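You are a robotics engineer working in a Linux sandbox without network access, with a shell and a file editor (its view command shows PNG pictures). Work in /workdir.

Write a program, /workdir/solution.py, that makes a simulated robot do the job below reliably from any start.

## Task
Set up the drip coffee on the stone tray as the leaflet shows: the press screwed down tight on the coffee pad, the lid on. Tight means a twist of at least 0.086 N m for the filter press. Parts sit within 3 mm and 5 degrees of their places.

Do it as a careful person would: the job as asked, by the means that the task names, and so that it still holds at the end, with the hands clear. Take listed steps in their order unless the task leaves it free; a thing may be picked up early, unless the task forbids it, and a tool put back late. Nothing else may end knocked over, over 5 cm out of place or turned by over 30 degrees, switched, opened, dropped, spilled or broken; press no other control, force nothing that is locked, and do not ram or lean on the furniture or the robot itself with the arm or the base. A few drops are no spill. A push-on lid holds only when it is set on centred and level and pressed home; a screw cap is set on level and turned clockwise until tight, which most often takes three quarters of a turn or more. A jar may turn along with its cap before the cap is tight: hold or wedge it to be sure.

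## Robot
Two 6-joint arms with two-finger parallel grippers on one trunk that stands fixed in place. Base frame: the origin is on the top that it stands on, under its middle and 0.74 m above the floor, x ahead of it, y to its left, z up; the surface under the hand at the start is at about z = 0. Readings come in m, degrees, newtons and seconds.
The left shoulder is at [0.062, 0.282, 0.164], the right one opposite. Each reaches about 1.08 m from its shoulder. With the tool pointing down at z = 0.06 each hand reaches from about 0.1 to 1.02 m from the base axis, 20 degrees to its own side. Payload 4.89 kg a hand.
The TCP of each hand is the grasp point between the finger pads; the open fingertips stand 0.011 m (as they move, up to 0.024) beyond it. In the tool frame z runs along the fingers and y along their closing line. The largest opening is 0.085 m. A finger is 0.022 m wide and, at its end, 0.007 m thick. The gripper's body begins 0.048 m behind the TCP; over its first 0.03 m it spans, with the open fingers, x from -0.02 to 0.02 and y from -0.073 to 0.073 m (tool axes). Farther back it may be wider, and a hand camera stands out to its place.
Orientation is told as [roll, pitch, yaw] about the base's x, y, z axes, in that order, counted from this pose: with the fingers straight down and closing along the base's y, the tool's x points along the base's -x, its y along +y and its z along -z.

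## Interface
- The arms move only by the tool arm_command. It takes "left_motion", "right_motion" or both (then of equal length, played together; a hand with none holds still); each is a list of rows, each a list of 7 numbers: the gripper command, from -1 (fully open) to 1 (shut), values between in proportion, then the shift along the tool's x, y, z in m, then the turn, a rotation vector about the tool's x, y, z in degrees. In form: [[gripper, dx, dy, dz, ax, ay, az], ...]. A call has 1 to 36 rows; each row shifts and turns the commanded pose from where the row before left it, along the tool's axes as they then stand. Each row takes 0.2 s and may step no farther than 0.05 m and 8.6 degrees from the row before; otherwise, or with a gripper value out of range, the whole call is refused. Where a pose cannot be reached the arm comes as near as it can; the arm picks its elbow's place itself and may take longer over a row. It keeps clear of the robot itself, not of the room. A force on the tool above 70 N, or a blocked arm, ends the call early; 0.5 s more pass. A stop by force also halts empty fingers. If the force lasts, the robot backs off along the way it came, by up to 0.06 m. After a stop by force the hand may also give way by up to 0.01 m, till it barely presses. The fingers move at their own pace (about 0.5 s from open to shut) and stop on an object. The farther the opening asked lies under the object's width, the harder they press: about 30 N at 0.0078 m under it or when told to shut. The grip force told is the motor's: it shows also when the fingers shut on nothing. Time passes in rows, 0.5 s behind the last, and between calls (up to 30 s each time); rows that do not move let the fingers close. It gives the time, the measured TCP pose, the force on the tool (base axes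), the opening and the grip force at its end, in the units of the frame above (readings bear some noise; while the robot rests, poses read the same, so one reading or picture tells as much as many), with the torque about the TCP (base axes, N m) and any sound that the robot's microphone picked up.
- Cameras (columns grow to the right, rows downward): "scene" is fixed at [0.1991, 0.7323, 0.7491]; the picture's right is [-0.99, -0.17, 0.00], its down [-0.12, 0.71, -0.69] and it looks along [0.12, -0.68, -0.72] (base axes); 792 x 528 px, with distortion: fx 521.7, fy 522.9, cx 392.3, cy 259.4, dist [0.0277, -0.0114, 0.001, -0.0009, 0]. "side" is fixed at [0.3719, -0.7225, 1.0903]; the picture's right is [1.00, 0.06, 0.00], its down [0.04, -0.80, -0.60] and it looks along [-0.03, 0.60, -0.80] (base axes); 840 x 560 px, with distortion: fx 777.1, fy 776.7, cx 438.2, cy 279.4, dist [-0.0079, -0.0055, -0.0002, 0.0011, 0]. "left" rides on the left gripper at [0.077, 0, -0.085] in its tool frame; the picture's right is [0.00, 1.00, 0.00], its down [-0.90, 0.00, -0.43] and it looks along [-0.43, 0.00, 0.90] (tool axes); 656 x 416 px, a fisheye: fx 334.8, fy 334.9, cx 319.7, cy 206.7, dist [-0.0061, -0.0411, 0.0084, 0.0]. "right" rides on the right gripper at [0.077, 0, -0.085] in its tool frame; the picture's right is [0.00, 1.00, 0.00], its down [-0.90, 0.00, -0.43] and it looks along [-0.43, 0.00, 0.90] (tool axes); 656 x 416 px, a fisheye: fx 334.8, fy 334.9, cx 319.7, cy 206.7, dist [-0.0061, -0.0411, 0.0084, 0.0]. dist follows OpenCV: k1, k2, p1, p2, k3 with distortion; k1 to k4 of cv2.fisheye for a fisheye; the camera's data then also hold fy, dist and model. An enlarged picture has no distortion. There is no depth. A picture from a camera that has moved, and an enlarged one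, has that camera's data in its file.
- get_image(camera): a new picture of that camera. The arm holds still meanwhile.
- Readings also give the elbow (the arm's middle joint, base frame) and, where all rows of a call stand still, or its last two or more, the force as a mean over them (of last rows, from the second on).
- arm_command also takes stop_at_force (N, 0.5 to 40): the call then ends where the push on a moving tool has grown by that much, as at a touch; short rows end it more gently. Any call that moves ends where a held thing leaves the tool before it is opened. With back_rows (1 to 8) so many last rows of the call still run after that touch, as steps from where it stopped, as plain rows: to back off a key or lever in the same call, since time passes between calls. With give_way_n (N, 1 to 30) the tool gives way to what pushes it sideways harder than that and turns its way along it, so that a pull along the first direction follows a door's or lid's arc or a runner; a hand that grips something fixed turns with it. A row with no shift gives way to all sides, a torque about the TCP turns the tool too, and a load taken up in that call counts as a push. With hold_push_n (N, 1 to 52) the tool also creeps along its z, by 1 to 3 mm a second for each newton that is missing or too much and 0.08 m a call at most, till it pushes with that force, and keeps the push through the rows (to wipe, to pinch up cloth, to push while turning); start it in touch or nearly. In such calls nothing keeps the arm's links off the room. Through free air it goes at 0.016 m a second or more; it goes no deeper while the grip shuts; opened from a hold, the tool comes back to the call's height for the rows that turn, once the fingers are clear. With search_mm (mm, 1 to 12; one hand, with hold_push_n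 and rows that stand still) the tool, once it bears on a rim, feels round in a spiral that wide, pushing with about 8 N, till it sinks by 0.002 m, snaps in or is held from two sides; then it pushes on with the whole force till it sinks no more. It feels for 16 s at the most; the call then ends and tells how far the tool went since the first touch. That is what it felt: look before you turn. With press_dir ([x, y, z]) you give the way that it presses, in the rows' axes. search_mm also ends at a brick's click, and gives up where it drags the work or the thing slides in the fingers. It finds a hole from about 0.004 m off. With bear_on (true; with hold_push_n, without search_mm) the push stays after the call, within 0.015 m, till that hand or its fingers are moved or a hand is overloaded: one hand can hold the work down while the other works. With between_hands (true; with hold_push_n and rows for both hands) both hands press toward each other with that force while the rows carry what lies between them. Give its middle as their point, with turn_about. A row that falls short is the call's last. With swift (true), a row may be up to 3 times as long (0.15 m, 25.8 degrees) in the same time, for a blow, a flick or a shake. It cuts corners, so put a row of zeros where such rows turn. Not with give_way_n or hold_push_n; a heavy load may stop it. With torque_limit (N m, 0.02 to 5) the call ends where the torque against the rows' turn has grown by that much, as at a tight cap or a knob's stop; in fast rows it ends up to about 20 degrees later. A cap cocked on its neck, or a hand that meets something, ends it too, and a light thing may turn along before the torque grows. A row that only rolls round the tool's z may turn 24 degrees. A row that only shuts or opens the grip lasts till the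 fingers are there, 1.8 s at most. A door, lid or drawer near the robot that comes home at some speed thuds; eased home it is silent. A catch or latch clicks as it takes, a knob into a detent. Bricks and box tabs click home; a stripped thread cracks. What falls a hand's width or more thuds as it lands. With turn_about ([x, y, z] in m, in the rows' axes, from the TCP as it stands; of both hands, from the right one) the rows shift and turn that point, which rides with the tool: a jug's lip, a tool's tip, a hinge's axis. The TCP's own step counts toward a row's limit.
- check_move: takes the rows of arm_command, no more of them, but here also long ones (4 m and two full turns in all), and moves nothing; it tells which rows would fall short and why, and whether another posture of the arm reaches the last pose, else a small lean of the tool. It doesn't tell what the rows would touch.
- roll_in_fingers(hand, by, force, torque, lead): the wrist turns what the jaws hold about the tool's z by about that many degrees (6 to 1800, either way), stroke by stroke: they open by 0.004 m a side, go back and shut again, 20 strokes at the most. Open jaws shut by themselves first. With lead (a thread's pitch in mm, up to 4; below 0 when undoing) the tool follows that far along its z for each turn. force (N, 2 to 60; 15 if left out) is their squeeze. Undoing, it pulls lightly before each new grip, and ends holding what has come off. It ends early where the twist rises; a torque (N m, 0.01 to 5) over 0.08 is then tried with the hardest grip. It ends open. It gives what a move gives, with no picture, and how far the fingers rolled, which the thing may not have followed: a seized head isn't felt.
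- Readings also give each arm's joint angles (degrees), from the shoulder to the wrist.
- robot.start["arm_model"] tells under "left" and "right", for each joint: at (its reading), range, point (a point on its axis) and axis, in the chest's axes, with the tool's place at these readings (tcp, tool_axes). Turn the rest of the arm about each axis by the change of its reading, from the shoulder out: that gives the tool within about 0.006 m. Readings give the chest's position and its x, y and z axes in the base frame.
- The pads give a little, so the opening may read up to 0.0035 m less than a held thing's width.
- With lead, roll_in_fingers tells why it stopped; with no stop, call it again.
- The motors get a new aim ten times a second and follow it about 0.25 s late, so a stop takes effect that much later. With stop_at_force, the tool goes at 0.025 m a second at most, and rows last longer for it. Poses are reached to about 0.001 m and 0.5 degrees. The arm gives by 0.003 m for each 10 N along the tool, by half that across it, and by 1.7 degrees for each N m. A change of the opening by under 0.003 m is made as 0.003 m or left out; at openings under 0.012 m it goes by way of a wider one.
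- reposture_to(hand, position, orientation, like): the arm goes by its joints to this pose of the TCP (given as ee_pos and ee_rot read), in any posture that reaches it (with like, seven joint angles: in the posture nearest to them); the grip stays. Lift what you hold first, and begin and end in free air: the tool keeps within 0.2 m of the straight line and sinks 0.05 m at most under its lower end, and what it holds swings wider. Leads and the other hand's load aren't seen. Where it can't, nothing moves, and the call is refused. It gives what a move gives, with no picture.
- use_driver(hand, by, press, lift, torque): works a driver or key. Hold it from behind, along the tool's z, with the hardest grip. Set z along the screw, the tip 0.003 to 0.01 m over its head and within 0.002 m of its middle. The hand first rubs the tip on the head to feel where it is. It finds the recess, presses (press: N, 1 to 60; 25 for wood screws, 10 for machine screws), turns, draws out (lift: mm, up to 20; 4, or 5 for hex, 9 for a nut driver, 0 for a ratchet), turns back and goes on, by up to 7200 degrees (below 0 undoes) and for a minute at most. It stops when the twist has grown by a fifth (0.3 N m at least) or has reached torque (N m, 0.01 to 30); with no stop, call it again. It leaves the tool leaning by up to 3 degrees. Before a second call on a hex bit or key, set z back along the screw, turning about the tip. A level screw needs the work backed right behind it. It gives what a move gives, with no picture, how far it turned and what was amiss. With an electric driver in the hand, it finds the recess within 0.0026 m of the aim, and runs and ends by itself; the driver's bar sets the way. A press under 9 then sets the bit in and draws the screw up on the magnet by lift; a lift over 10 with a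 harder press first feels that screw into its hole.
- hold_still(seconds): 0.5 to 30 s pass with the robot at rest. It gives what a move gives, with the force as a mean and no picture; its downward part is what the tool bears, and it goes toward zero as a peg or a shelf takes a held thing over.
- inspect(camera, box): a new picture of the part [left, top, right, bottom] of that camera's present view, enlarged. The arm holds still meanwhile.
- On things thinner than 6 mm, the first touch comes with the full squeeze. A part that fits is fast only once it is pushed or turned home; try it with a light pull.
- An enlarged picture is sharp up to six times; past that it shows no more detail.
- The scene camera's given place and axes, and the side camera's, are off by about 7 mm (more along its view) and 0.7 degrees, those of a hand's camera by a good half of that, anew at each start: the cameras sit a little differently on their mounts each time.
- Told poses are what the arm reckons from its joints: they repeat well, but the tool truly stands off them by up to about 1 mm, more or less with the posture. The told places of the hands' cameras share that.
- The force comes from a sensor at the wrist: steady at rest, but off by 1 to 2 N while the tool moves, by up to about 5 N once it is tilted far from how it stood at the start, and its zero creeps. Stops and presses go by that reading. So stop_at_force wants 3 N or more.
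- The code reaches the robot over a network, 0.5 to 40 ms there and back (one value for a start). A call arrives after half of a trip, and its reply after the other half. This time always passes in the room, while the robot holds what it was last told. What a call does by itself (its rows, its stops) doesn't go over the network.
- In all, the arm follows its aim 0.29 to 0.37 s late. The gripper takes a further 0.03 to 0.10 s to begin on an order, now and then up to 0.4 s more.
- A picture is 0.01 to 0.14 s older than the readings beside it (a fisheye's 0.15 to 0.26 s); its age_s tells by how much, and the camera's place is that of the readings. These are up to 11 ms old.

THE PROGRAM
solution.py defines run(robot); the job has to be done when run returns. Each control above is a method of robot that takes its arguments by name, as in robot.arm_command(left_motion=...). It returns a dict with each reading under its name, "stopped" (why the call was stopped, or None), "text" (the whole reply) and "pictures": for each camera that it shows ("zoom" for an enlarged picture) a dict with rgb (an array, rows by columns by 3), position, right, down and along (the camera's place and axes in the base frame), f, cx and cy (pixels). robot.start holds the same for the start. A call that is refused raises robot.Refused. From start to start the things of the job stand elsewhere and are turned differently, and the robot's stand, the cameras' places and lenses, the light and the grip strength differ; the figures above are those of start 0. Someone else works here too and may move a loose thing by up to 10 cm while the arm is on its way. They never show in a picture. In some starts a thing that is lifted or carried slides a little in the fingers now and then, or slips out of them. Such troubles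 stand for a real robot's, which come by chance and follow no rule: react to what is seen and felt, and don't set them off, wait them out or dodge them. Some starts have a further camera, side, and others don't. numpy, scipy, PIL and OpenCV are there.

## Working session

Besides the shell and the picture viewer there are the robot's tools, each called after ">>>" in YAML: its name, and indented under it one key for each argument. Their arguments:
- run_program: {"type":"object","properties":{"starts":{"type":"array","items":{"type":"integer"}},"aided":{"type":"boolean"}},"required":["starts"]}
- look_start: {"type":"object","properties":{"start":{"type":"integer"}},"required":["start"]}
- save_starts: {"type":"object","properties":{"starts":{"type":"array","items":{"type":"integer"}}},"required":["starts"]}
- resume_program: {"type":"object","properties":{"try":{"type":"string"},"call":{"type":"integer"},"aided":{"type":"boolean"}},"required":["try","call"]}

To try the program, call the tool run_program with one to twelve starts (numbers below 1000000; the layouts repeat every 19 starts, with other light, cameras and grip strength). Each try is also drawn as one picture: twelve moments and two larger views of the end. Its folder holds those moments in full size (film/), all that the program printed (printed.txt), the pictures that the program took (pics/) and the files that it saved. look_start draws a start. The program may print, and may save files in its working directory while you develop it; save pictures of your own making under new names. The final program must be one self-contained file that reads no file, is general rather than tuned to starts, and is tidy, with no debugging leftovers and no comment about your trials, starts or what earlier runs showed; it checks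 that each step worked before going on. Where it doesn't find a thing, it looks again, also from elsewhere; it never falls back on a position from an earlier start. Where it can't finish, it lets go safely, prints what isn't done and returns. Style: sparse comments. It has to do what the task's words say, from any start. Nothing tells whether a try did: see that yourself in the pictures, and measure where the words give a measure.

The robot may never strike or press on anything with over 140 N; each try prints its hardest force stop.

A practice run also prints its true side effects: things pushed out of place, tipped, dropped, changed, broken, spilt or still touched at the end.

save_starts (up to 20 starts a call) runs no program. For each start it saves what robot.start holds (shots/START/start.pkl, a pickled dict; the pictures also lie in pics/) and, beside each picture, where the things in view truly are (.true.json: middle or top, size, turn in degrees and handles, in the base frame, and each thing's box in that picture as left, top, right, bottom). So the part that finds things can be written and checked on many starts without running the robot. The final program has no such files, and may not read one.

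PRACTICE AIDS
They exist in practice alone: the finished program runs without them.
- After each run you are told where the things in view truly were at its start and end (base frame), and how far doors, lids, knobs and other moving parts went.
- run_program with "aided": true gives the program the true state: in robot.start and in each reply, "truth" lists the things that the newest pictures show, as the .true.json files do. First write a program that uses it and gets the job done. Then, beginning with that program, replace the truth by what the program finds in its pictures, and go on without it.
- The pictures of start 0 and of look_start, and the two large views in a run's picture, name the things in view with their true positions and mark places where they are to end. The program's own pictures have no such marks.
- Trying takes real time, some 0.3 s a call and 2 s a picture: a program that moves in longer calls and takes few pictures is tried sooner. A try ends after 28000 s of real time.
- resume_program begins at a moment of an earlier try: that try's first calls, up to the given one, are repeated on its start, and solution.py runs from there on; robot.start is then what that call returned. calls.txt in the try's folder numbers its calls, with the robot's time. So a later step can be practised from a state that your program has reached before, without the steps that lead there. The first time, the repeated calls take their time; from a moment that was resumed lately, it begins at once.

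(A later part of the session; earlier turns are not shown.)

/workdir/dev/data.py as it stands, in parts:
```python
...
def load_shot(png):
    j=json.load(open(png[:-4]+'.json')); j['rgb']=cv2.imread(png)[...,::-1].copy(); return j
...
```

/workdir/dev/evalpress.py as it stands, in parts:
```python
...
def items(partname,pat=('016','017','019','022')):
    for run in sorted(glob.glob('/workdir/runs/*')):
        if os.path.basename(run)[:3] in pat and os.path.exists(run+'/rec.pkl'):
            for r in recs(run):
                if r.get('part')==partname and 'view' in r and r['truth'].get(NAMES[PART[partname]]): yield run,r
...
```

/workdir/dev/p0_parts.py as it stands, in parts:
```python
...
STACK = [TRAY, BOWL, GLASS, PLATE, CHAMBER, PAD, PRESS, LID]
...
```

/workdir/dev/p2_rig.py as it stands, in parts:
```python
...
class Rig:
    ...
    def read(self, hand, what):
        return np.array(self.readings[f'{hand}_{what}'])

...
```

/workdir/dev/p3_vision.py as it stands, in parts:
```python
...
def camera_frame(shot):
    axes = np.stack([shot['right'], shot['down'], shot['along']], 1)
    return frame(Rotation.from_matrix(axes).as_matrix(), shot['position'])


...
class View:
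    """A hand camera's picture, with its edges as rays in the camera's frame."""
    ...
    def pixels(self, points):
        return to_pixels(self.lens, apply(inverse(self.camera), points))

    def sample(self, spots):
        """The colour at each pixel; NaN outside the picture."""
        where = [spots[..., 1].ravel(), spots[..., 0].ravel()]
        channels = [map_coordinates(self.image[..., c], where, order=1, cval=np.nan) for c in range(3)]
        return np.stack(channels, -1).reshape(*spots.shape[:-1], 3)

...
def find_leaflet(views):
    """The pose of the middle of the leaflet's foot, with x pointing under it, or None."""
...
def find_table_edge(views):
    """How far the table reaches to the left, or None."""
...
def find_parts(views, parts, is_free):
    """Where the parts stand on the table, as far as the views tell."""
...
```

```bash
cd /workdir; cat dev/p2_rig.py; cat dev/p0_parts.py; cat dev/debug.py; cat dev/data.py
```

```text
# ---------------------------------------------------------------- moving

class Trouble(Exception):
    """A step went wrong in a way that another attempt may mend."""


class Lost(Trouble):
    """A part is nowhere to be seen."""


def line(a, b):
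    return lambda t: blend(a, b, t)


def swing(hand, a, b):
    """The way from a to b on which all joints turn evenly, or None."""
    start, end = joints_for(hand, a), joints_for(hand, b)
    if start is None or end is None:
        return None
    return lambda t: posture(hand, start + (end - start) * t)[0]


def strides(leg, stride, twist):
    probe = [leg(t) for t in np.linspace(0, 1, 13)]
    steps = np.array([step_between(a, b) for a, b in zip(probe, probe[1:])])
    return 12 * max(np.linalg.norm(steps[:, :3], axis=1).max() / stride,
                    np.linalg.norm(steps[:, 3:], axis=1).max() / twist)


def spaced(leg, stride, twist, easing=1):
    """Poses along a leg, no more than stride and twist apart, with shorter steps at its ends."""
    length = strides(leg, stride, twist)
    for rows in count(1):
        index = np.arange(1, rows + 1)
        pace = np.minimum(1, np.minimum(index, index[::-1]) / easing)
        if pace.sum() >= length:
            return [leg(t) for t in np.cumsum(pace) / pace.sum()]


class Rig:
    """The robot's controls, in terms of tool poses."""

    def __init__(self, robot):
        self.robot = robot
        self.readings = robot.start
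        self.offset = {hand: np.eye(4) for hand in SIDE}
        self.mount = {hand: np.eye(4) for hand in SIDE}
        self.lens = {hand: robot.start['pictures'][hand] for hand in SIDE}
        self.seat = {hand: inverse(self.pose(hand)) @ camera_frame(self.lens[hand]) for hand in SIDE}
        self.aim = {hand: self.pose(hand) for hand in SIDE}
        self.jaws = {hand: OPEN for hand in SIDE}

    def read(self, hand, what):
        return np.array(self.readings[f'{hand}_{what}'])

    def pose(self, hand):
        rotation = Rotation.from_euler('xyz', self.read(hand, 'ee_rot'), degrees=True)
        return self.offset[hand] @ frame(rotation.as_matrix(), self.read(hand, 'ee_pos')) @ DOWN

    def opening(self, hand):
        return float(self.read(hand, 'gripper_width'))

    def rest(self, seconds=0.5):
        self.readings = self.robot.hold_still(seconds=seconds)

    def rows(self, hand, poses):
        grip = float(np.clip(1 - 2 * self.jaws[hand] / OPEN, -1, 1))
        poses = [self.aim[hand], *poses]
        return [[grip, *step_between(a, b).round(7).tolist()] for a, b in zip(poses, poses[1:])]

    def send(self, hand, poses, in_touch=False, **options):
        """Plays the poses; returns why the robot stopped early, or None."""
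        for i in range(0, len(poses), 36):
            part = poses[i:i + 36]
            try:
                self.readings = self.robot.arm_command(**{f'{hand}_motion': self.rows(hand, part)}, **options)
            except self.robot.Refused as refusal:
                raise Trouble(f'the {hand} arm refused: {refusal}') from None
            stop, reached = self.readings['stopped'], self.pose(hand)
            if not stop and strides(line(reached, part[-1]), 0.008, 5) > 1:
                stop = 'it fell short'
            if stop:
                # A stop makes both arms' measured poses their commanded ones.
                self.aim = {each: self.pose(each) for each in SIDE}
                if 'left the tool' in stop:
                    raise Trouble(f'the part slipped out of the {hand} hand')
                return stop
            self.aim[hand] = part[-1] if in_touch else blend(part[-1], reached, 0.4)
        return None

    def travel(self, hand, legs, pace=1.0):
        for leg in legs:
            if strides(leg, 0.0003, 0.15) > 1:
                stop = self.send(hand, spaced(leg, 0.04 * pace, 7.2, easing=3))
                if stop:
                    raise Trouble(f'the {hand} arm stopped: {stop}')

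    def go(self, hand, pose, pace=0.5):
        self.travel(hand, [line(self.aim[hand], pose)], pace)

    def feel(self, hand, pose, force=4, creep=0.0):
        """Moves straight to the pose, creeping over the last stretch, until it touches something; tells whether."""
        start = self.aim[hand]
        near = blend(pose, start, min(1, creep / (np.linalg.norm((pose - start)[:3, 3]) + 1e-9)))
        poses = spaced(line(start, near), 0.005, 3) + (spaced(line(near, pose), 1.2 * MM, 1) if creep else [])
        return self.send(hand, poses, bool(creep), stop_at_force=force) is not None

    def roll(self, hand, angle, stride, **options):
        """Turns the tool about its own axis; returns how far it got and whether it was stopped."""
        start = self.aim[hand]
        angles = np.linspace(0, angle, 1 + int(np.ceil(abs(angle) / stride)))[1:]
        if self.send(hand, [start @ turn(z=each) for each in angles], True, **options):
            return wrap(yaw_of(inverse(start) @ self.aim[hand]) - angle / 2) + angle / 2, True
        return angle, False

    def grip(self, hand, opening):
        if abs(opening - self.jaws[hand]) > 0.001:
            self.jaws[hand] = opening
            self.send(hand, [self.aim[hand]], in_touch=True)
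        return self.opening(hand)

    def allows(self, hand, legs):
        """Asks the robot whether the arm can follow the legs without meeting the robot itself."""
        poses = [pose for leg in legs for pose in spaced(leg, 0.12, 25)]
        try:
            reply = self.robot.check_move(**{f'{hand}_motion': self.rows(hand, poses[:36])})
        except self.robot.Refused:
            return False
        return 'fall short' not in reply['text']

    def balls(self, hand):
        joints = np.delete(self.read(hand, 'joint angles'), 2)
        return np.r_[moved_balls(self.pose(hand), hand_balls(self.opening(hand))), posture(hand, joints)[1]]

    def picture(self, hand, points=None):
        """The hand camera's view: all of it, or enlarged round the given points."""
        self.rest()
        tool = self.pose(hand)
        if points is None:
            shot = self.robot.get_image(camera=hand)['pictures'][hand]
        else:
            lens = self.lens[hand]
            spots = to_pixels(lens, apply(inverse(tool @ self.mount[hand] @ self.seat[hand]), points))
            size = lens['rgb'].shape[1::-1]
            low = np.clip(spots.min(0), 0, np.subtract(size, 60))
            high = np.clip(spots.max(0), low + 60, size)
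            shot = self.robot.inspect(camera=hand, box=[int(v) for v in (*low, *high)])['pictures']['zoom']
        seat = inverse(tool) @ self.offset[hand] @ camera_frame(shot)
        return View(shot, tool, self.mount[hand], seat)


# ---------------------------------------------------------------- keeping clear

CRUISE = 0.1  # on its way the hand and its load stay above all that stands on the table
FENCE_GAP, FENCE_TOP = 0.025, 0.41  # a fence runs along the table's left edge


def block_distance(points, pose, length, width, height, radius=0.0):
    """Distance to a block with rounded corners."""
    x, y, z = apply(inverse(pose), points).T
    beside = np.hypot(np.maximum(np.abs(x) - length / 2, 0), np.maximum(np.abs(y) - width / 2, 0)) - radius
    return np.hypot(np.maximum(beside, 0), np.maximum(np.abs(z - height / 2) - height / 2, 0))


class Room:
    """Where things are, as last seen."""

    def __init__(self):
        self.table_edge = SHOULDER[1] + 0.09
        self.leaflet = None
        self.places = {}

    def gap(self, balls, without=()):
        points = balls[:, :3]
        gaps = [np.hypot(*np.maximum([self.table_edge + FENCE_GAP - points[:, 1], points[:, 2] - FENCE_TOP], 0))]
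        if self.leaflet is None:
            gaps.append(np.maximum(0.42 + 0.7 * points[:, 2] - points[:, 0], points[:, 2] - LEAFLET_SIZE[2]))
        else:
            depth, _, height = LEAFLET_SIZE
            x, _, z = apply(inverse(self.leaflet), points).T
            block = block_distance(points, self.leaflet @ shift(x=depth / 2), *LEAFLET_SIZE)
            gaps.append(np.maximum(block, (z * depth - x * height) / np.hypot(depth, height)) - 0.005)
            gaps.append(self.leaflet[0, 3] + depth + 0.02 - points[:, 0])
        for part, pose in self.places.items():
            if part not in without:
                gaps.append(block_distance(points, pose, 0, 0, part.height, part.radius))
                if part is TRAY:
                    gaps.append(block_distance(points, pose, *TRAY_SIZE))
                if part is CHAMBER:
                    gaps.append(block_distance(points, pose, 0.068, 0, 0.045, 0.007))
        return float((np.min(gaps, 0) - balls[:, 3]).min())

    def could_stand(self, spot):
        """Whether a part can be at this spot at all."""
        point = np.array([[*spot[:2, 3], 0.02, 0.01]])
        return spot[0, 3] > -0.15 and ball_gap(point, np.r_[BASES, MAST]) > 0 and self.gap(point, STACK) > 0


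class Planner:
    """Finds and follows clear ways for the arms."""

    def __init__(self, rig, room):
        self.rig, self.room = rig, room
        self.load = {hand: None for hand in SIDE}
        self.parked = {hand: arm_balls(hand, posture(hand, PARKED)[0], OPEN) for hand in SIDE}

    def clearance(self, hand, pose, opening, load=None, without=(), floor=0.0, other_arm=None):
        """The least gap between the arm, with its load, and all else. A joint near its limit counts as one."""
        joints = joints_for(hand, pose)
        if joints is None:
            return -1.0
        links, tool = posture(hand, joints)[1], hand_balls(opening)
        if load:
            tool = np.r_[tool, np.c_[apply(load[1], outline(load[0])), np.zeros(32)]]
        outer = np.r_[links[14:], moved_balls(pose, tool)]
        if (outer[:, 2] - outer[:, 3]).min() < floor:
            return -1.0
        if other_arm is None:
            other_arm = self.parked[OTHER[hand]]
        balls = np.r_[links[:14], outer]
        return min(self.room.gap(balls, without), ball_gap(balls, MAST), ball_gap(balls, other_arm) - 0.005,
                   ball_gap(outer, np.r_[BASES, links[:7]]) - 0.005, 0.003 * leeway(joints))

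    def ways(self, hand, goal):
        """Candidate ways to the goal, the plainest first, each as legs with their least height."""
        start = self.rig.aim[hand]
        if strides(line(start, goal), 0.1, 40) < 1:
            yield [(line(start, goal), 0)]
        for via in [[], *([posture(hand, joints)[0]] for joints in DRAWN_IN)]:
            for height in (0, 0.15, 0.18, 0.21, 0.25, 0.3, 0.36, 0.44):
                stops = [raised(start, height), *via, raised(goal, height)]
                swings = [(swing(hand, a, b), CRUISE) for a, b in zip(stops, stops[1:])]
                if all(leg for leg, _ in swings):
                    yield [(line(start, stops[0]), 0), *swings, (line(stops[-1], goal), 0)]

    def bring(self, hand, goal, *onward):
        """Takes the hand to the goal if there is a clear way and it can go on from there; tells whether."""
        rig, load = self.rig, self.load[hand]
        opening, other_arm = rig.opening(hand), rig.balls(OTHER[hand])

        def gap(pose, floor=0.0):
            return self.clearance(hand, pose, opening, load, (), floor, other_arm)

        ends = [(pose[:3, 3], gap(pose) - 0.002) for pose in (rig.aim[hand], goal)]
        if ends[1][1] < -0.002:
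            return False
        ends[0] = (ends[0][0], max(ends[0][1], -0.03))

        def is_clear(pose, floor, margin):
            needed = min(margin, *(least + 0.1 * np.linalg.norm(pose[:3, 3] - end) for end, least in ends))
            return gap(pose, floor) >= needed

        clear_ways = (way for margin in (0.02, 0.008) for way in self.ways(hand, goal)
                      if all(is_clear(pose, floor, margin) for leg, floor in way for pose in spaced(leg, 0.025, 10)))
        for way in islice(clear_ways, 3):
            legs = [leg for leg, _ in way]
            if rig.allows(hand, legs + [line(a, b) for a, b in zip((goal, *onward), onward)]):
                rig.travel(hand, legs, 0.6 if load else 1.0)
                return True
        return False

    def rise(self, hand, height):
        """Lifts the hand straight toward the height, as far as the arm follows with ease."""
        start = self.rig.aim[hand]
        for pose in spaced(line(raised(start, height), start), 0.01, 5):
            if leeway(joints_for(hand, pose)) > 3:
                self.rig.feel(hand, pose, 15)
                return

    def draw_back(self, hand):
        goal = posture(hand, PARKED)[0]
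        return strides(line(self.rig.aim[hand], goal), 0.02, 5) < 1 or self.bring(hand, goal)

    def edge_away(self, hand):
        """Moves the hand a little, to a pose that is higher, more upright and has more room."""
        def merit(pose):
            return 3 * min(self.clearance(hand, pose, OPEN), 0.05) + min(pose[2, 3], 0.3) - 0.1 * pose[2, 2]

        steps = np.random.default_rng(0).uniform(-1, 1, (200, 6)) * np.repeat([0.055, 22], 3)
        poses = sorted((stepped(self.rig.aim[hand], step) for step in steps), key=merit, reverse=True)
        return any(self.bring(hand, pose) for pose in poses[:20])

    def park(self, hand):
        """Takes the arm out of the way; if it is boxed in, the other one goes first."""
        for _ in range(8):
            if self.draw_back(hand) or self.draw_back(OTHER[hand]) and self.draw_back(hand):
                return
            if not self.edge_away(hand):
                break
        raise Trouble(f'the {hand} arm has no clear way back')

    def effort(self, hand, pose):
        """A cost for going to this pose, which also counts an awkward posture."""
        joints, now = joints_for(hand, pose), joints_for(hand, self.rig.aim[hand])
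        change = 0 if now is None else np.linalg.norm(joints - now)
        awkward = [45 - joints[2], joints[2] - 150, abs(joints[4] - 90) - 60, (abs(joints[5]) - 140) / 2]
        return change / 100 + np.maximum(awkward, 0).sum() / 10

    def work_at(self, hand, *poses):
        """Like bring, with the other arm out of the way first."""
        self.park(OTHER[hand])
        return self.bring(hand, *poses)
# ---------------------------------------------------------------- the parts, in millimetres

class Circle:
    """A round edge. It may be known to be brighter inside (1) or outside (-1), or to show only on the near side."""

    def __init__(self, radius, height, bright=0, near=90):
        self.radius, self.height, self.bright = radius * MM, height * MM, bright
        self.rise = np.sin(np.radians(near))


@dataclass(eq=False)
class Part:
    name: str
    seat: float  # height of its foot in the finished stack
    radius: float
    height: float
    rims: list  # the round edges that show from afar
    details: list  # those that show only from close by
    patch: tuple  # radius and height at which its colour is read
    tint: tuple  # brightness, redness and blueness there, against the table's
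< truncated lines 325-371 >
...ontour that has to be seen


FROM_ASIDE = {
    GLASS: ([Circle(31.3, 83.6), Circle(24.3, 21.8), Circle(23.5, 9), Circle(26.1, 0.8)], [(26.2, 3), (31.3, 81)]),
    PRESS: ([Circle(25.3, 2.6), Circle(25.3, 0.1)], [(5, 12), (5, 32)])}
FALLEN = {
    GLASS: Shape([(86, 26), (72, 26), (100, 32)], *FROM_ASIDE[GLASS], (29.5, 52)),
    PRESS: Shape([(113, 23.5), (92, 25), (75, 24), (132, 30)], *FROM_ASIDE[PRESS], (25.3, 1.5)),
    CHAMBER: Shape([(89, 28.5), (72, 28), (106, 36)], [*CHAMBER.rims, Circle(28.7, 7.6), Circle(23.8, 0.3)],
                   [(28.8, 10), (29.7, 55)], (30, 59)),
    LID: Shape([(128, 29), (106, 30), (150, 32)], [Circle(30.8, 6.4), Circle(30.8, 8.2), Circle(26.1, 0.8),
                                                   Circle(25, 0.3)], [(26.3, 9.5), (17.4, 22.5)], (31, 7))}


def shapes_of(part):
    """The part fallen, standing and leaning on something."""
    leans = [(tilt, 0.6 * part.radius / MM * np.sin(np.radians(tilt))) for tilt in (15, 30, 45, 60)]
    leaning = Shape(leans, *FROM_ASIDE.get(part, [part.rims]))
    return filter(None, [FALLEN.get(part), Shape([(0, 0)], part.rims), leaning])


# ================= dev only =================
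import sys, re as _re, pickle as _pk, time as _time, traceback as _tb, warnings as _w
np.set_printoptions(precision=4,suppress=True,linewidth=200)
_NAMES=dict(zip(STACK,['stone tray','warming bowl','coffee glass','filter plate','filter chamber','coffee pad','filter press','filter lid']))
_S=dict(truth={},t=0,n=0,log=None,rec=[],pic=0,states={})
def _log(*a):
    print(f"[{_S['n']:3d} {_S['t']:6.1f}]",*a,file=_S['log'],flush=True)
def _p(P): return 'None' if P is None else '(%.1f %.1f %.1f y%.1f t%.1f)'%(*(P[:3,3]*1000),yaw_of(P),tilt_of(P))
def _true(part):
    t=_S['truth'].get(_NAMES[part])
    return '' if not t else 'true(%.0f %.0f %.0f y%.0f t%s)'%(t['centre'][0]*1000,t['centre'][1]*1000,t['foot_top_z'][0]*1000,t['yaw'],t.get('tilt'))
class _Robot:
    def __init__(s,r): s._r=r; s.start=r.start; s.Refused=r.Refused
    def __getattr__(s,n):
        f=getattr(s._r,n)
        def g(**k):
            _S['n']+=1; o=f(**k); _S['t']=o.get('time_s',_S['t'])
            for t in o.get('truth') or []:
                old=_S['truth'].get(t['name']); _S['truth'][t['name']]=t; job=_S.get('job')
                if old and job and not any(l and _NAMES[l[0]]==t['name'] for l in job.planner.load.values()) and (np.abs(np.subtract(old['centre'],t['centre'])).max()>0.0015 or abs((old.get('tilt') or 0)-(t.get('tilt') or 0))>1):
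                    _log('   MOVED',n,t['name'],[round(1000*x) for x in old['centre']],'->',[round(1000*x) for x in t['centre']],'t',t.get('tilt'),'y',t.get('yaw'))
            if n in('get_image','inspect'): _S['pic']=_S['n']
            if o.get('stopped'): _log('   STOP',o['stopped'].split(';')[0].replace('stopped in ','').replace('the force on the tool changed by as much as was asked','touch')[:90],[(len(k[h+'_motion']),o[h+'_ee_pos'][2],o[h+'_wrist_force'],o[h+'_gripper_width']) for h in SIDE if h+'_motion' in k])
            if n=='check_move' and 'fall short' in o['text']: _log('   check:',o['text'][:200].replace('\n',' '))
            for l in o.get('text','').split('\n'):
                if n!='check_move' and l and not _re.match(r'(time_s|left_|right_|chest|stops so|stopped in|(left|right) joints allow|heard)',l):
                    key=_re.sub(r'[-0-9.]+','#',l)[:40]
                    if 'lean' in l or 'touch' in l: print('TEXT',_S['n'],l)
                    if key not in _S.setdefault('keys',set()) or 'lean' in l: _S['keys'].add(key); _log('   TEXT',n,l[:200])
            for w in('click','crack','thud','snap'):
                if w in o.get('text',''): _log('   SOUND',[l for l in o['text'].split('\n') if w in l])
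            if n=='hold_still' and sys._getframe(2).f_code.co_name=='turn_press': _log('   rest',[(o[h+'_torque'][2],o[h+'_wrist_force']) for h in SIDE])
            return o
        return g
def _dump(v): return dict(pic=v.pic,tool=v.tool,mount=v.mount.copy(),seat=v.seat,lens={k:x for k,x in v.lens.items() if k!='rgb'})
_pic=Rig.picture
def _picture(s,h,pts=None):
    v=_pic(s,h,pts); v.pic=_S['pic']; _S['view']=v; return v
Rig.picture=_picture
_meas=Job.measure
def _measd(s,part,guess,*a,**k):
    _S['shares']=[]; t0=_time.process_time(); r=_meas(s,part,guess,*a,**k); hand=s.hand
    who=sys._getframe(1).f_code.co_name; who=sys._getframe(2).f_code.co_name if who=='look' else who
    _S['rec'].append(dict(kind=who,part=part.name,view=_dump(_S['view']),guess=guess,pose=r,truth=dict(_S['truth']),opening=s.rig.opening(hand),args=a))
    _log(f"look {who}",hand[0],part.name,_p(r),_S['shares'],_true(part)); return r
Job.measure=_measd
def _state(s):
    r=s.rig
    _S['states'][_S['n']]=dict(offset={h:m.copy() for h,m in r.offset.items()},mount={h:m.copy() for h,m in r.mount.items()},seat=r.seat,jaws=dict(r.jaws),lens={h:{k:(x[...,:0] if k=='rgb' else x) for k,x in l.items()} for h,l in r.lens.items()},
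        places={p.name:m.copy() for p,m in s.places.items()},stacked=[p.name for p in s.stacked],hand=s.hand,leaflet=s.room.leaflet,tight=s.tight,edge=s.room.table_edge)
    _pk.dump(_S['states'],open('states.pkl','wb')); _pk.dump(_S['rec'],open('rec.pkl','wb'))
def _mark(name):
    f=getattr(Job,name)
    def g(s,*a): _S['job']=s; _state(s); _log('====',name,a[0].name if a else ''); return f(s,*a)
    setattr(Job,name,g)
_mark('add'); _mark('screw_press'); _mark('straighten')
_loc=locate
def locate(*a,**k):
    r=_loc(*a,**k); _S.setdefault('shares',[]).append(round(float(r[1]),2)); return r
_mf=mount_from
def mount_from(s):
    r=_mf(s); _log('mount',step_between(np.eye(4),r[0]),r[1],'miss %.2f'%(r[2]*1000),len(s),_true(TRAY)); return r
_sp=Job.spot_parts
def _spot(s,views,parts):
    r=_sp(s,views,parts); _S['rec'].append(dict(kind='survey',views=[_dump(v) for v in views],parts=[p.name for p in parts],truth=dict(_S['truth']),leaflet=s.room.leaflet))
    _log('spot',len(views),'views; leaflet',_p(s.room.leaflet),'edge %.3f'%s.room.table_edge)
    for p in parts: _log('    ',p.name,_p(s.places[p]) if p in r else None,_true(p))
    return r
Job.spot_parts=_spot
def _trace(cls,name,fmt=lambda s,a,r:''):
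    f=getattr(cls,name)
    def g(s,*a,**k):
        t0=_time.process_time()
        try: r=f(s,*a,**k)
        except Trouble as e: _log(name,'TROUBLE',e); raise
        m=fmt(s,a,r)
        dt=_time.process_time()-t0
        if m is not None: _log(name,m,'cpu%.1f'%dt if dt>3 else '')
        return r
    setattr(cls,name,g)
_trace(Job,'fault',lambda s,a,r:f'{a[0].name} {r:.2f} target {_p(s.target(a[0]))}')
_trace(Job,'grasps',lambda s,a,r:f'{a[0].name} {len(r)} '+(f'{r[0][0]} {_p(r[0][2]@DOWN)}' if r else ''))
_trace(Job,'holds',lambda s,a,r:f'{len(r)} '+(f'{r[0][0]} z={r[0][1][:3,2]} x={r[0][1][:3,0]} low {r[0][2]}' if r else ''))
_trace(Job,'check_tray',lambda s,a,r:_p(s.places[TRAY])+_true(TRAY))
for _n in('search','recover','put_aside','screw_press','turn_press','stand_up'): _trace(Job,_n)
_trace(Job,'hoists',lambda s,a,r:f'{a[0].name} {len(r)} '+(f'{r[0][0]} z={r[0][1][:3,2]} x={r[0][1][:3,0]}' if r else ''))
_lp=likely_poses
def likely_poses(views,shape,*a):
    r=_lp(views,shape,*a); _S['views']=views; _log('   likely',len(views),'fallen' if shape.wall is not None else 'standing',*['%.2f %s'%(s,_p(p)) for s,p in r[:2]]); return r
_ex=Job.examine
def _examine(s,part,lead):
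    _S['views']=[]; r=_ex(s,part,lead); _log('examine',part.name,'lead',_p(lead),'->',_p(r),_true(part))
    _S['rec'].append(dict(kind='examine',part=part.name,views=[_dump(v) for v in _S['views']],lead=lead,result=r,truth=dict(_S['truth']),leaflet=s.room.leaflet,places={p.name:m.copy() for p,m in s.places.items()},stacked=[p.name for p in s.stacked])); return r
Job.examine=_examine
_send=Rig.send
def _sendd(s,h,poses,*a,**k):
    r=_send(s,h,poses,*a,**k)
    if r=='it fell short': _log('   SHORT',len(poses),_p(poses[-1]@DOWN),_p(s.pose(h)@DOWN),s.readings['text'][:700].replace('\n',' | '))
    return r
Rig.send=_sendd
for _n in('pick_up','set_down','straighten'): _trace(Job,_n,lambda s,a,r:None)
_trace(Planner,'bring',lambda s,a,r:None if r else f'no way {a[0]} {_p(a[1]@DOWN)}')
_trace(Rig,'grip',lambda s,a,r:f'{a[0][0]} {a[1]:.4f} -> {r:.4f} F{s.read(a[0],"grip_force")} f{s.read(a[0],"wrist_force")}' if a[1]<r-0.002 else None)
_run=run
def run(robot):
    _S['log']=open('log.txt','w')
    for t in robot.start.get('truth') or []: _S['truth'][t['name']]=t
    try: _run(_Robot(robot))
    except Exception: _log(_tb.format_exc()); print(_tb.format_exc()[-900:])
    _log('end cpu',_time.process_time()); _pk.dump(_S['rec'],open('rec.pkl','wb'))
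# offline helpers
import json,glob,os,sys
exec(open('/workdir/dev/p1_geom.py').read()); exec(open('/workdir/dev/p0_parts.py').read()); exec(open('/workdir/dev/p3_vision.py').read())
NAMES=dict(zip(STACK,['stone tray','warming bowl','coffee glass','filter plate','filter chamber','coffee pad','filter press','filter lid']))
np.set_printoptions(precision=4,suppress=True,linewidth=160)
def load_shot(png):
    j=json.load(open(png[:-4]+'.json')); j['rgb']=cv2.imread(png)[...,::-1].copy(); return j
def load_run(d):
    log=[json.loads(l) for l in open(d+'/log.jsonl')]
    pics=[p for p in sorted(glob.glob(d+'/pics/*.png')) if not os.path.basename(p).startswith('000_')]
    mount={h:np.eye(4) for h in SIDE}; out=[]
    for l,p in zip(log,pics):
        v=View(load_shot(p),np.array(l['tool']),mount[l['hand']]); v.tag,v.hand,v.truth,v.file=l['tag'],l['hand'],l['truth'],p; out.append(v)
    return out,mount
def edge_img(v,s=1):
    im=cv2.resize(v.lens['rgb'][...,::-1],None,fx=s,fy=s,interpolation=cv2.INTER_CUBIC).copy()
    p=np.round((to_pixels(v.lens,v.rays)+0.5)*s-0.5).astype(int); p=np.clip(p,0,np.array(im.shape[1::-1])-1)
    im[p[:,1],p[:,0]]=(0,0,255); return im
def grid(ims,cols,out):
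    H=max(i.shape[0] for i in ims); W=max(i.shape[1] for i in ims)
    ims=[np.pad(i,((0,H-i.shape[0]),(0,W-i.shape[1]),(0,0))) for i in ims]
    while len(ims)%cols: ims.append(ims[0]*0)
    cv2.imwrite(out,np.vstack([np.hstack(ims[i:i+cols]) for i in range(0,len(ims),cols)]))
import pickle
PART={p.name:p for p in STACK}
import functools
@functools.cache
def picmap(run):
    calls=[int(l.split()[0]) for l in open(run+'/calls.txt') if l.split()[-1] in('get_image','inspect')]
    files=sorted([p for p in glob.glob(run+'/pics/*.png') if int(os.path.basename(p).split('_')[0])>0],key=lambda p:int(os.path.basename(p).split('_')[0]))
    assert len(calls)==len(files),(len(calls),len(files))
    return dict(zip(calls,files))
def rec_view(run,d):
    f=picmap(run)[d['pic']]
    v=View(dict(d['lens'],rgb=cv2.imread(f)[...,::-1].copy()),d['tool'],d['mount'],d['seat']); v.pic=d['pic']; return v
def recs(run): return pickle.load(open(run+'/rec.pkl','rb'))
def overlay(v,part,poses,edges=True,label=''):
    im=edge_img(v) if edges else v.lens['rgb'][...,::-1].copy()
    for pose,col in zip(poses,[(0,255,0),(255,0,0),(0,255,255)]):
        if pose is None: continue
        for c in part.circles:
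            for q in v.pixels(apply(pose,ring(c.radius,c.height,72))): cv2.circle(im,tuple(int(x) for x in np.round(q*8)),9,col,-1,cv2.LINE_AA,3)
        if len(part.dark):
            for pc in part.dark: cv2.polylines(im,[np.round(cv2.convexHull(v.pixels(apply(pose,pc)).astype(np.float32))*8).astype(int)],True,col,1,cv2.LINE_AA,3)
    cv2.putText(im,label,(5,18),0,0.6,(255,0,255),2); return im
def dual(v,pose,part):
    cam=inverse(pose)@v.camera; C=cam[:3,3]; n=v.across@cam[:3,:3].T; ray=v.rays@cam[:3,:3].T
    t=np.c_[-n[:,1],n[:,0],0*n[:,0]]; t/=np.linalg.norm(t,axis=1,keepdims=True)+1e-12
    # point on the ray at mid height decides outward sign
    P=C+ray*((part.circles[0].height-C[2])/ray[:,2])[:,None]
    sg=np.sign((P[:,:2]*n[:,:2]).sum(1)); n=n*sg[:,None]
    d=n@C; th=np.arcsin(np.clip(n[:,2],-1,1))
    # distance of the ray from the axial plane of n, minimised over the part's height
    off=[((C+ray*((z-C[2])/ray[:,2])[:,None])*t).sum(1) for z in(0,part.height)]
    ok=(np.minimum(*off)<0.002)&(np.maximum(*off)>-0.002)
    return np.degrees(th[ok]),d[ok],sg[ok]
def dual_plot(items,part,ref,lo=-12,hi=6,W=900,H=700,span=55,circles=None):
    im=np.full((H,W,3),255,np.uint8)
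    X=lambda th:(th+span)/(2*span)*W; Y=lambda y:(hi-y)/(hi-lo)*H
    for y in range(int(lo),int(hi)+1,1 if hi-lo<25 else 5): cv2.line(im,(0,int(Y(y))),(W,int(Y(y))),(225,)*3); cv2.putText(im,str(y),(2,int(Y(y))),0,0.4,(0,0,0))
    for t in range(-50,51,10): cv2.line(im,(int(X(t)),0),(int(X(t)),H),(225,)*3); cv2.putText(im,str(t),(int(X(t)),H-3),0,0.4,(0,0,0))
    f=lambda c,th:c[0]*np.cos(np.radians(th))+c[1]*np.sin(np.radians(th))
    for c in ([(c.radius*1000,c.height*1000) for c in part.circles] if circles is None else circles):
        th=np.arange(-span,span); cv2.polylines(im,[np.c_[X(th),Y(f(c,th)-f(ref,th))].astype(int)],False,(0,200,0),1,cv2.LINE_AA)
    for v,pose in items:
        th,d,sg=dual(v,pose,part); y=d*1000-f(ref,th)
        for a,b,s in zip(X(th),Y(y),sg):
            if 0<=b<H and 0<=a<W: im[int(b),int(a)]=(0,0,255) if s>0 else (255,0,0)
    cv2.putText(im,f'{part.name} ref {ref}',(40,16),0,0.55,(0,0,0)); return im
def standing(part,runs,kinds=('approach','pick_up','look_down','set_down'),limit=40):
    out=[]
    for run in runs:
        for r in recs(run):
            if r.get('part')==part.name and r['kind'] in kinds and r['pose'] is not None:
                t=r['truth'].get(NAMES[part])
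                if t and t['tilt']==0 and len(out)<limit:
                    p=apply(r['pose'],[0,0,part.circles[0].height])
                    out.append([rec_view(run,r['view']),upright(p[0],p[1],t['foot_top_z'][0],yaw_of(r['pose']))])
    return out
def refit_xy(items,part,reaches=(4,3,2,1.5,1,1)):
    for it in items:
        f=Fit(it[0],part.circles,it[1],[0.005,0.005,0,0,0]); st,sh=f.settle(np.zeros(5),GRAIN*np.array(reaches)); it[1]=f.at(st)
def tune(items,part,rounds=4,fix=()):
    for reach in [0.6e-3,0.45e-3]+[0.3e-3]*rounds:
        ch=[[nearest_edges(v,p,c,reach,None) for c in part.circles] for v,p in items]
        x0=np.r_[[(c.radius,c.height) for c in part.circles]].ravel()*1000; n=len(x0)
        def res(x):
            for i,c in enumerate(part.circles): c.radius,c.height=x[2*i]*MM,x[2*i+1]*MM
            e=[misfit(v,p@shift(*x[n+2*k:n+2*k+2]*MM),c,w)/MM for k,((v,p),ws) in enumerate(zip(items,ch)) for c,w in zip(part.circles,ws)]
            return np.concatenate(e+[(x[:n]-x0)*[30 if i in fix else 0.1 for i in range(n)],x[n:]*0.05])
        s=least_squares(res,np.r_[x0,np.zeros(2*len(items))],loss='cauchy',f_scale=0.12,max_nfev=12); res(s.x)
        for k,it in enumerate(items): it[1]=it[1]@shift(*s.x[n+2*k:n+2*k+2]*MM)
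    print(part.name,len(items),'views',[(round(c.radius*1000,2),round(c.height*1000,2),round(float(np.mean([len(w[i]) for w in ch]))/72,2)) for i,c in enumerate(part.circles)],'rms %.3f'%np.sqrt(np.mean(s.fun**2)))
```

```bash
cd /workdir; python3 -c "
from PIL import Image
import glob
fs=sorted(glob.glob('runs/033_start318/pics/0*_*.png'))
fs=[f for f in fs if '000_' not in f][:12]
W,H=492,312
im=Image.new('RGB',(W*4,H*3))
for i,f in enumerate(fs):
    im.paste(Image.open(f).resize((W,H)),((i%4)*W,(i//4)*H))
im.save('v/s318.png')
"
```

```text
(no output)
```

View /workdir/v/s318.png

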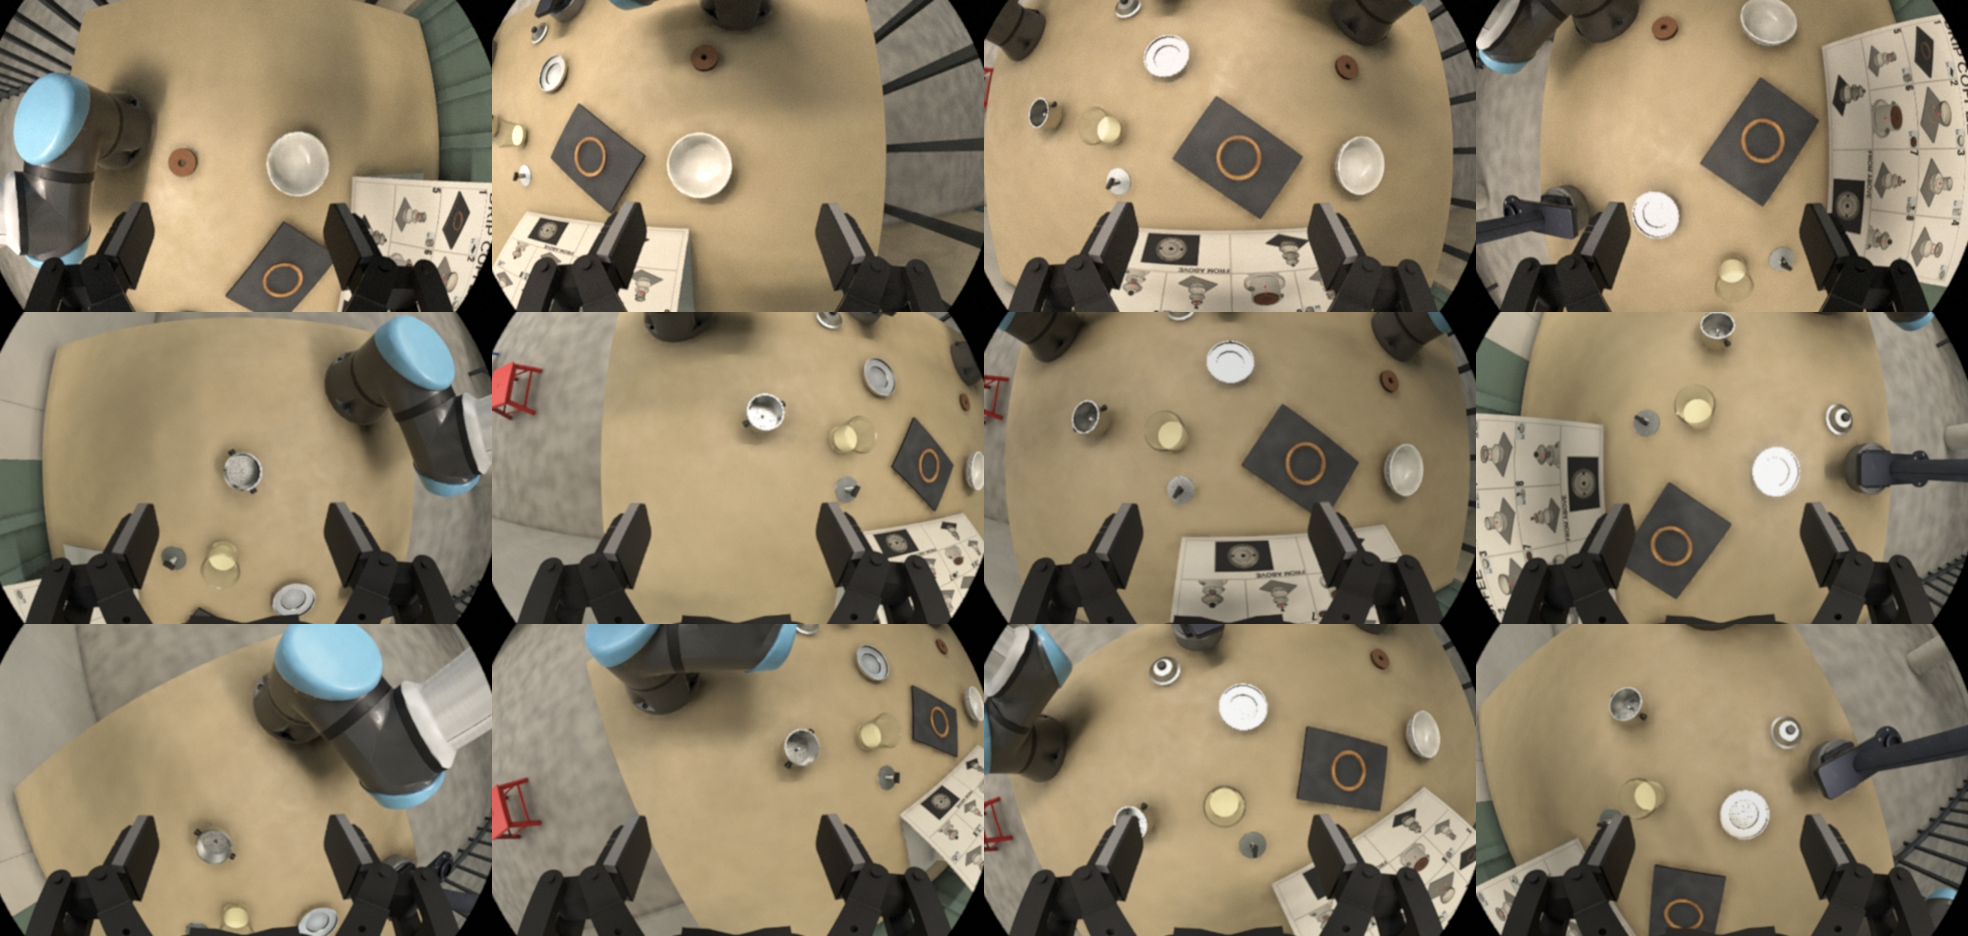

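```bash
cd /workdir; cat dev/p0_parts.py | sed -n 12,66p; cat runs/033_start318/pics/009_left.json; echo; cat > dev/t_survey.py <<'EOF'
exec(open('/workdir/dev/data.py').read())
def plain_views(run,n=8):
    fs=sorted([p for p in glob.glob(run+'/pics/*.png') if int(os.path.basename(p).split('_')[0])>0],key=lambda p:int(os.path.basename(p).split('_')[0]))
    out=[]
    for f in fs:
        if 'zoom' in f or len(out)>=n: break
        s=load_shot(f); out.append(View(s,np.eye(4),np.eye(4),camera_frame(s)))
    return out
if __name__=='__main__':
    vs=plain_views('runs/033_start318')
    print(find_leaflet(vs), find_table_edge(vs))
    f=find_parts(vs,STACK,lambda s:True)
    print({p.name:m[:2,3] for p,m in f.items()})
EOF
python3 dev/t_survey.py
```

```text
class Part:
    name: str
    seat: float  # height of its foot in the finished stack
    radius: float
    height: float
    rims: list  # the round edges that show from afar
    details: list  # those that show only from close by
    patch: tuple  # radius and height at which its colour is read
    tint: tuple  # brightness, redness and blueness there, against the table's
    pinch: tuple = (0, 0)  # the fingertips' distance from the axis, and their height
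    jaws: tuple = (0, 0, 0, 0)  # opening: coming, asked for, holding, letting go
    roll: float = 0
    dark: tuple = ()  # corners of the black pieces that show how it is turned

    def __post_init__(self):
        for field in ('seat', 'radius', 'height', 'patch', 'pinch', 'jaws', 'dark'):
            setattr(self, field, np.multiply(getattr(self, field), MM))
        self.rims = [Circle(*circle) for circle in self.rims]
        self.circles = self.rims + [Circle(*circle) for circle in self.details]


KNOBS = [[(end * x, radius * np.cos(angle), 39.8 + radius * np.sin(angle))
          for x, radius in ((29.7, 4.15), (37, 5.8), (40.1, 4.8)) for angle in np.arange(0, 6.2, np.pi / 6)]
         for end in (1, -1)]
WING = [list(product((10.8, -10.8), (3.2, -3.2), (33, 44.2)))]
HOLE_RINGS, HOLE_COUNT, DISC_TOP = np.array([10, 14.48, 18.98, 22.98]) * MM, 82, 2.95 * MM

TRAY = Part('tray', 0, 38, 20, [(37.8, 20), (33, 20)], [], (50, 14), (-0.7, -0.09, 0.21))
BOWL = Part('bowl', 14, 52, 50, [(51.85, 49.8, 1)], [(50, 51, -1), (50.4, 35.6, 0, -9)],
            (30, 50), (0.16, -0.08, 0.16), (46.8, 34), (25, 0, 4, 20), roll=9)
GLASS = Part('glass', 25, 32, 85, [(31.45, 83.6), (28.4, 83.55), (24.3, 21.65, 1)], [(25.9, 0.8, -1, -6)],
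             (12, 22), (0.25, -0.05, 0), (0, 59.5), (82, 53, 62, 80))
PLATE = Part('plate', 103, 43, 18, [(42.9, 17.75), (41.3, 17.75), (26.35, 8.8), (24.9, 7.25)], [(42.9, 8.9, 0, -4)],
             (33, 9), (0.1, -0.1, 0.22), (41, 11), (20, 0, 4, 9))
CHAMBER = Part('chamber', 105, 30, 58, [(29.8, 57.55), (28.1, 57.5)], [(28.5, 7.3, 0, -4)],
               (20, 58), (-0.6, -0.09, 0.15), (0, 34), (80, 50, 59, 76), dark=KNOBS)
PAD = Part('pad', 115, 25.5, 14, [(25.35, 13.5), (7.9, 14.1), (5.4, 11.6)], [(25.35, 0.9, 0, -4)],
           (17, 14), (-0.52, 0.22, -0.08), (0, 7.2), (72, 47, 50.7, 62))
PRESS = Part('press', 132, 25.5, 45, [(25.15, 2.85)], [],
             (2, 40), (-0.9, -0.06, 0.13), (0, 33.5), (30, 0, 6.8, 20), dark=WING)
LID = Part('lid', 157, 31, 37, [(30.8, 8.2), (26.3, 9.5), (17.4, 22.5), (8.9, 35.2)], [],
           (3, 35), (-0.7, -0.09, 0.2), (0, 26), (40, 0, 17.5, 34))
STACK = [TRAY, BOWL, GLASS, PLATE, CHAMBER, PAD, PRESS, LID]
TRAY_SIZE = np.array([0.19, 0.136, 0.014])
LEAFLET_SIZE = np.array([0.193, 0.42, 0.265])


class Shape:
    """How a part may rest (tilts and lifts), the round edges and the wall that show, and where it is taken then."""

    def __init__(self, rests, circles, wall=None, waist=(0, 0)):
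        self.rests = [upright(0, 0, lift * MM, yaw) @ turn(y=tilt) for tilt, lift in rests
                      for yaw in range(0, 360 if tilt else 1, 10 if tilt > 60 else 20)]
        self.circles, self.waist = circles, Circle(*waist)
        self.wall = wall and np.linspace(*wall, 20) * MM
{"position": [0.3, 0.369, 0.4494], "right": [1.0, -0.0029, -0.0032], "down": [-0.0029, -1.0, -0.0034], "along": [-0.0032, 0.0034, -1.0], "f": 334.8, "cx": 319.7, "cy": 206.7, "fy": 334.9, "dist": [-0.0061, -0.0411, 0.0084, 0.0], "model": "fisheye", "age_s": 0.239}
[[1.    0.    0.    0.517]
 [0.    1.    0.    0.117]
 [0.    0.    1.    0.   ]
 [0.    0.    0.    1.   ]] 0.7250000000000002
{'press': array([ 0.428, -0.092]), 'chamber': array([0.374, 0.12 ]), 'pad': array([0.198, 0.36 ]), 'glass': array([ 0.33 , -0.104]), 'bowl': array([0.394, 0.356]), 'plate': array([0.192, 0.   ]), 'lid': array([ 0.058, -0.102])}
```

```bash
cd /workdir; ls runs | tr '\n' ' ' | cut -c1-3000; echo; ls shots | tr '\n' ' '; echo; ls shots/* | head -20; cat > dev/t_tint.py <<'EOF'
exec(open('/workdir/dev/t_survey.py').read().split("if __name__")[0])
rows=[]
for run in sorted(glob.glob('runs/03[123]_start*')+glob.glob('runs/02[35-9]_start*')):
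    try: vs=plain_views(run,3)
    except Exception as e: continue
    if len(vs)<3: continue
    table = np.array(list(product(np.arange(0.1, 0.45, 0.02), np.arange(-0.4, 0.5, 0.02), [0])))
    c=np.nanmedian(vs[2].sample(vs[2].pixels(table)),0)
    rows.append((run[5:],c.round(),np.log(c[0]/c[1]).round(2),np.log(c[2]/c[1]).round(2)))
for r in sorted(rows,key=lambda r:r[3])[:14]+sorted(rows,key=lambda r:r[3])[-6:]: print(*r)
print(len(rows))
EOF
python3 dev/t_tint.py
```

```text
002_start18 003_start18 004_start18 005_start18 006_start8 007_start3 008_start3 009_start3 010_start18 011_start3 012_start18 013_start100 013_start111 014_start19 015_start18 015_start3 016_start20 016_start21 016_start23 016_start24 016_start26 016_start28 017_start22 017_start25 017_start27 017_start29 017_start30 017_start31 017_start32 017_start33 017_start34 017_start35 017_start36 017_start37 018_start36 018_start39 018_start45 018_start47 019_start21 019_start25 019_start29 019_start30 019_start32 019_start34 020_start36 020_start39 020_start45 021_start20 021_start22 021_start24 021_start27 022_start200 022_start201 022_start202 022_start203 022_start204 022_start205 023_start200 023_start204 023_start206 023_start207 023_start208 023_start209 023_start210 023_start211 023_start212 023_start213 024_start204 025_start214 025_start215 025_start216 025_start217 025_start218 025_start219 025_start220 025_start221 026_start222 026_start223 026_start224 026_start225 026_start226 026_start227 026_start228 026_start229 026_start230 026_start231 026_start232 026_start233 027_start234 027_start235 027_start236 027_start237 027_start238 027_start239 028_start235 028_start236 028_start237 029_start235 029_start240 029_start241 029_start242 029_start243 029_start244 030_start244 031_start245 031_start248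 031_start250 031_start251 031_start252 031_start254 031_start262 031_start263 032_start300 032_start301 032_start302 032_start303 032_start304 032_start305 032_start306 032_start307 032_start308 032_start309 033_start310 033_start311 033_start312 033_start313 033_start314 033_start315 033_start316 033_start317 033_start318 033_start319 

0 1 10 11 12 13 14 15 16 17 18 2 3 4 5 6 7 8 9 
shots/0:
pics
start.pkl

shots/1:
pics
start.pkl

shots/10:
pics
start.pkl

shots/11:
pics
start.pkl

shots/12:
pics
start.pkl

026_start231 [191. 153. 109.] 0.23 -0.34
031_start254 [197. 171. 125.] 0.14 -0.31
023_start211 [190. 161. 119.] 0.17 -0.3
026_start233 [230. 199. 148.] 0.14 -0.3
023_start208 [198. 176. 133.] 0.12 -0.28
025_start218 [171. 152. 115.] 0.12 -0.28
031_start250 [223. 189. 143.] 0.17 -0.28
023_start209 [170. 152. 116.] 0.11 -0.27
025_start217 [197. 178. 135.] 0.1 -0.27
026_start222 [180. 159. 122.] 0.13 -0.27
033_start311 [182. 158. 121.] 0.14 -0.27
033_start318 [192. 166. 127.] 0.15 -0.27
025_start214 [195. 169. 130.] 0.14 -0.26
027_start235 [232. 209. 161.] 0.1 -0.26
032_start308 [194. 184. 149.] 0.05 -0.21
026_start224 [193. 180. 147.] 0.07 -0.2
031_start248 [221. 202. 165.] 0.09 -0.2
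025_start216 [184. 178. 147.] 0.03 -0.19
027_start238 [220. 203. 167.] 0.08 -0.19
032_start306 [185. 170. 141.] 0.09 -0.19
73
```

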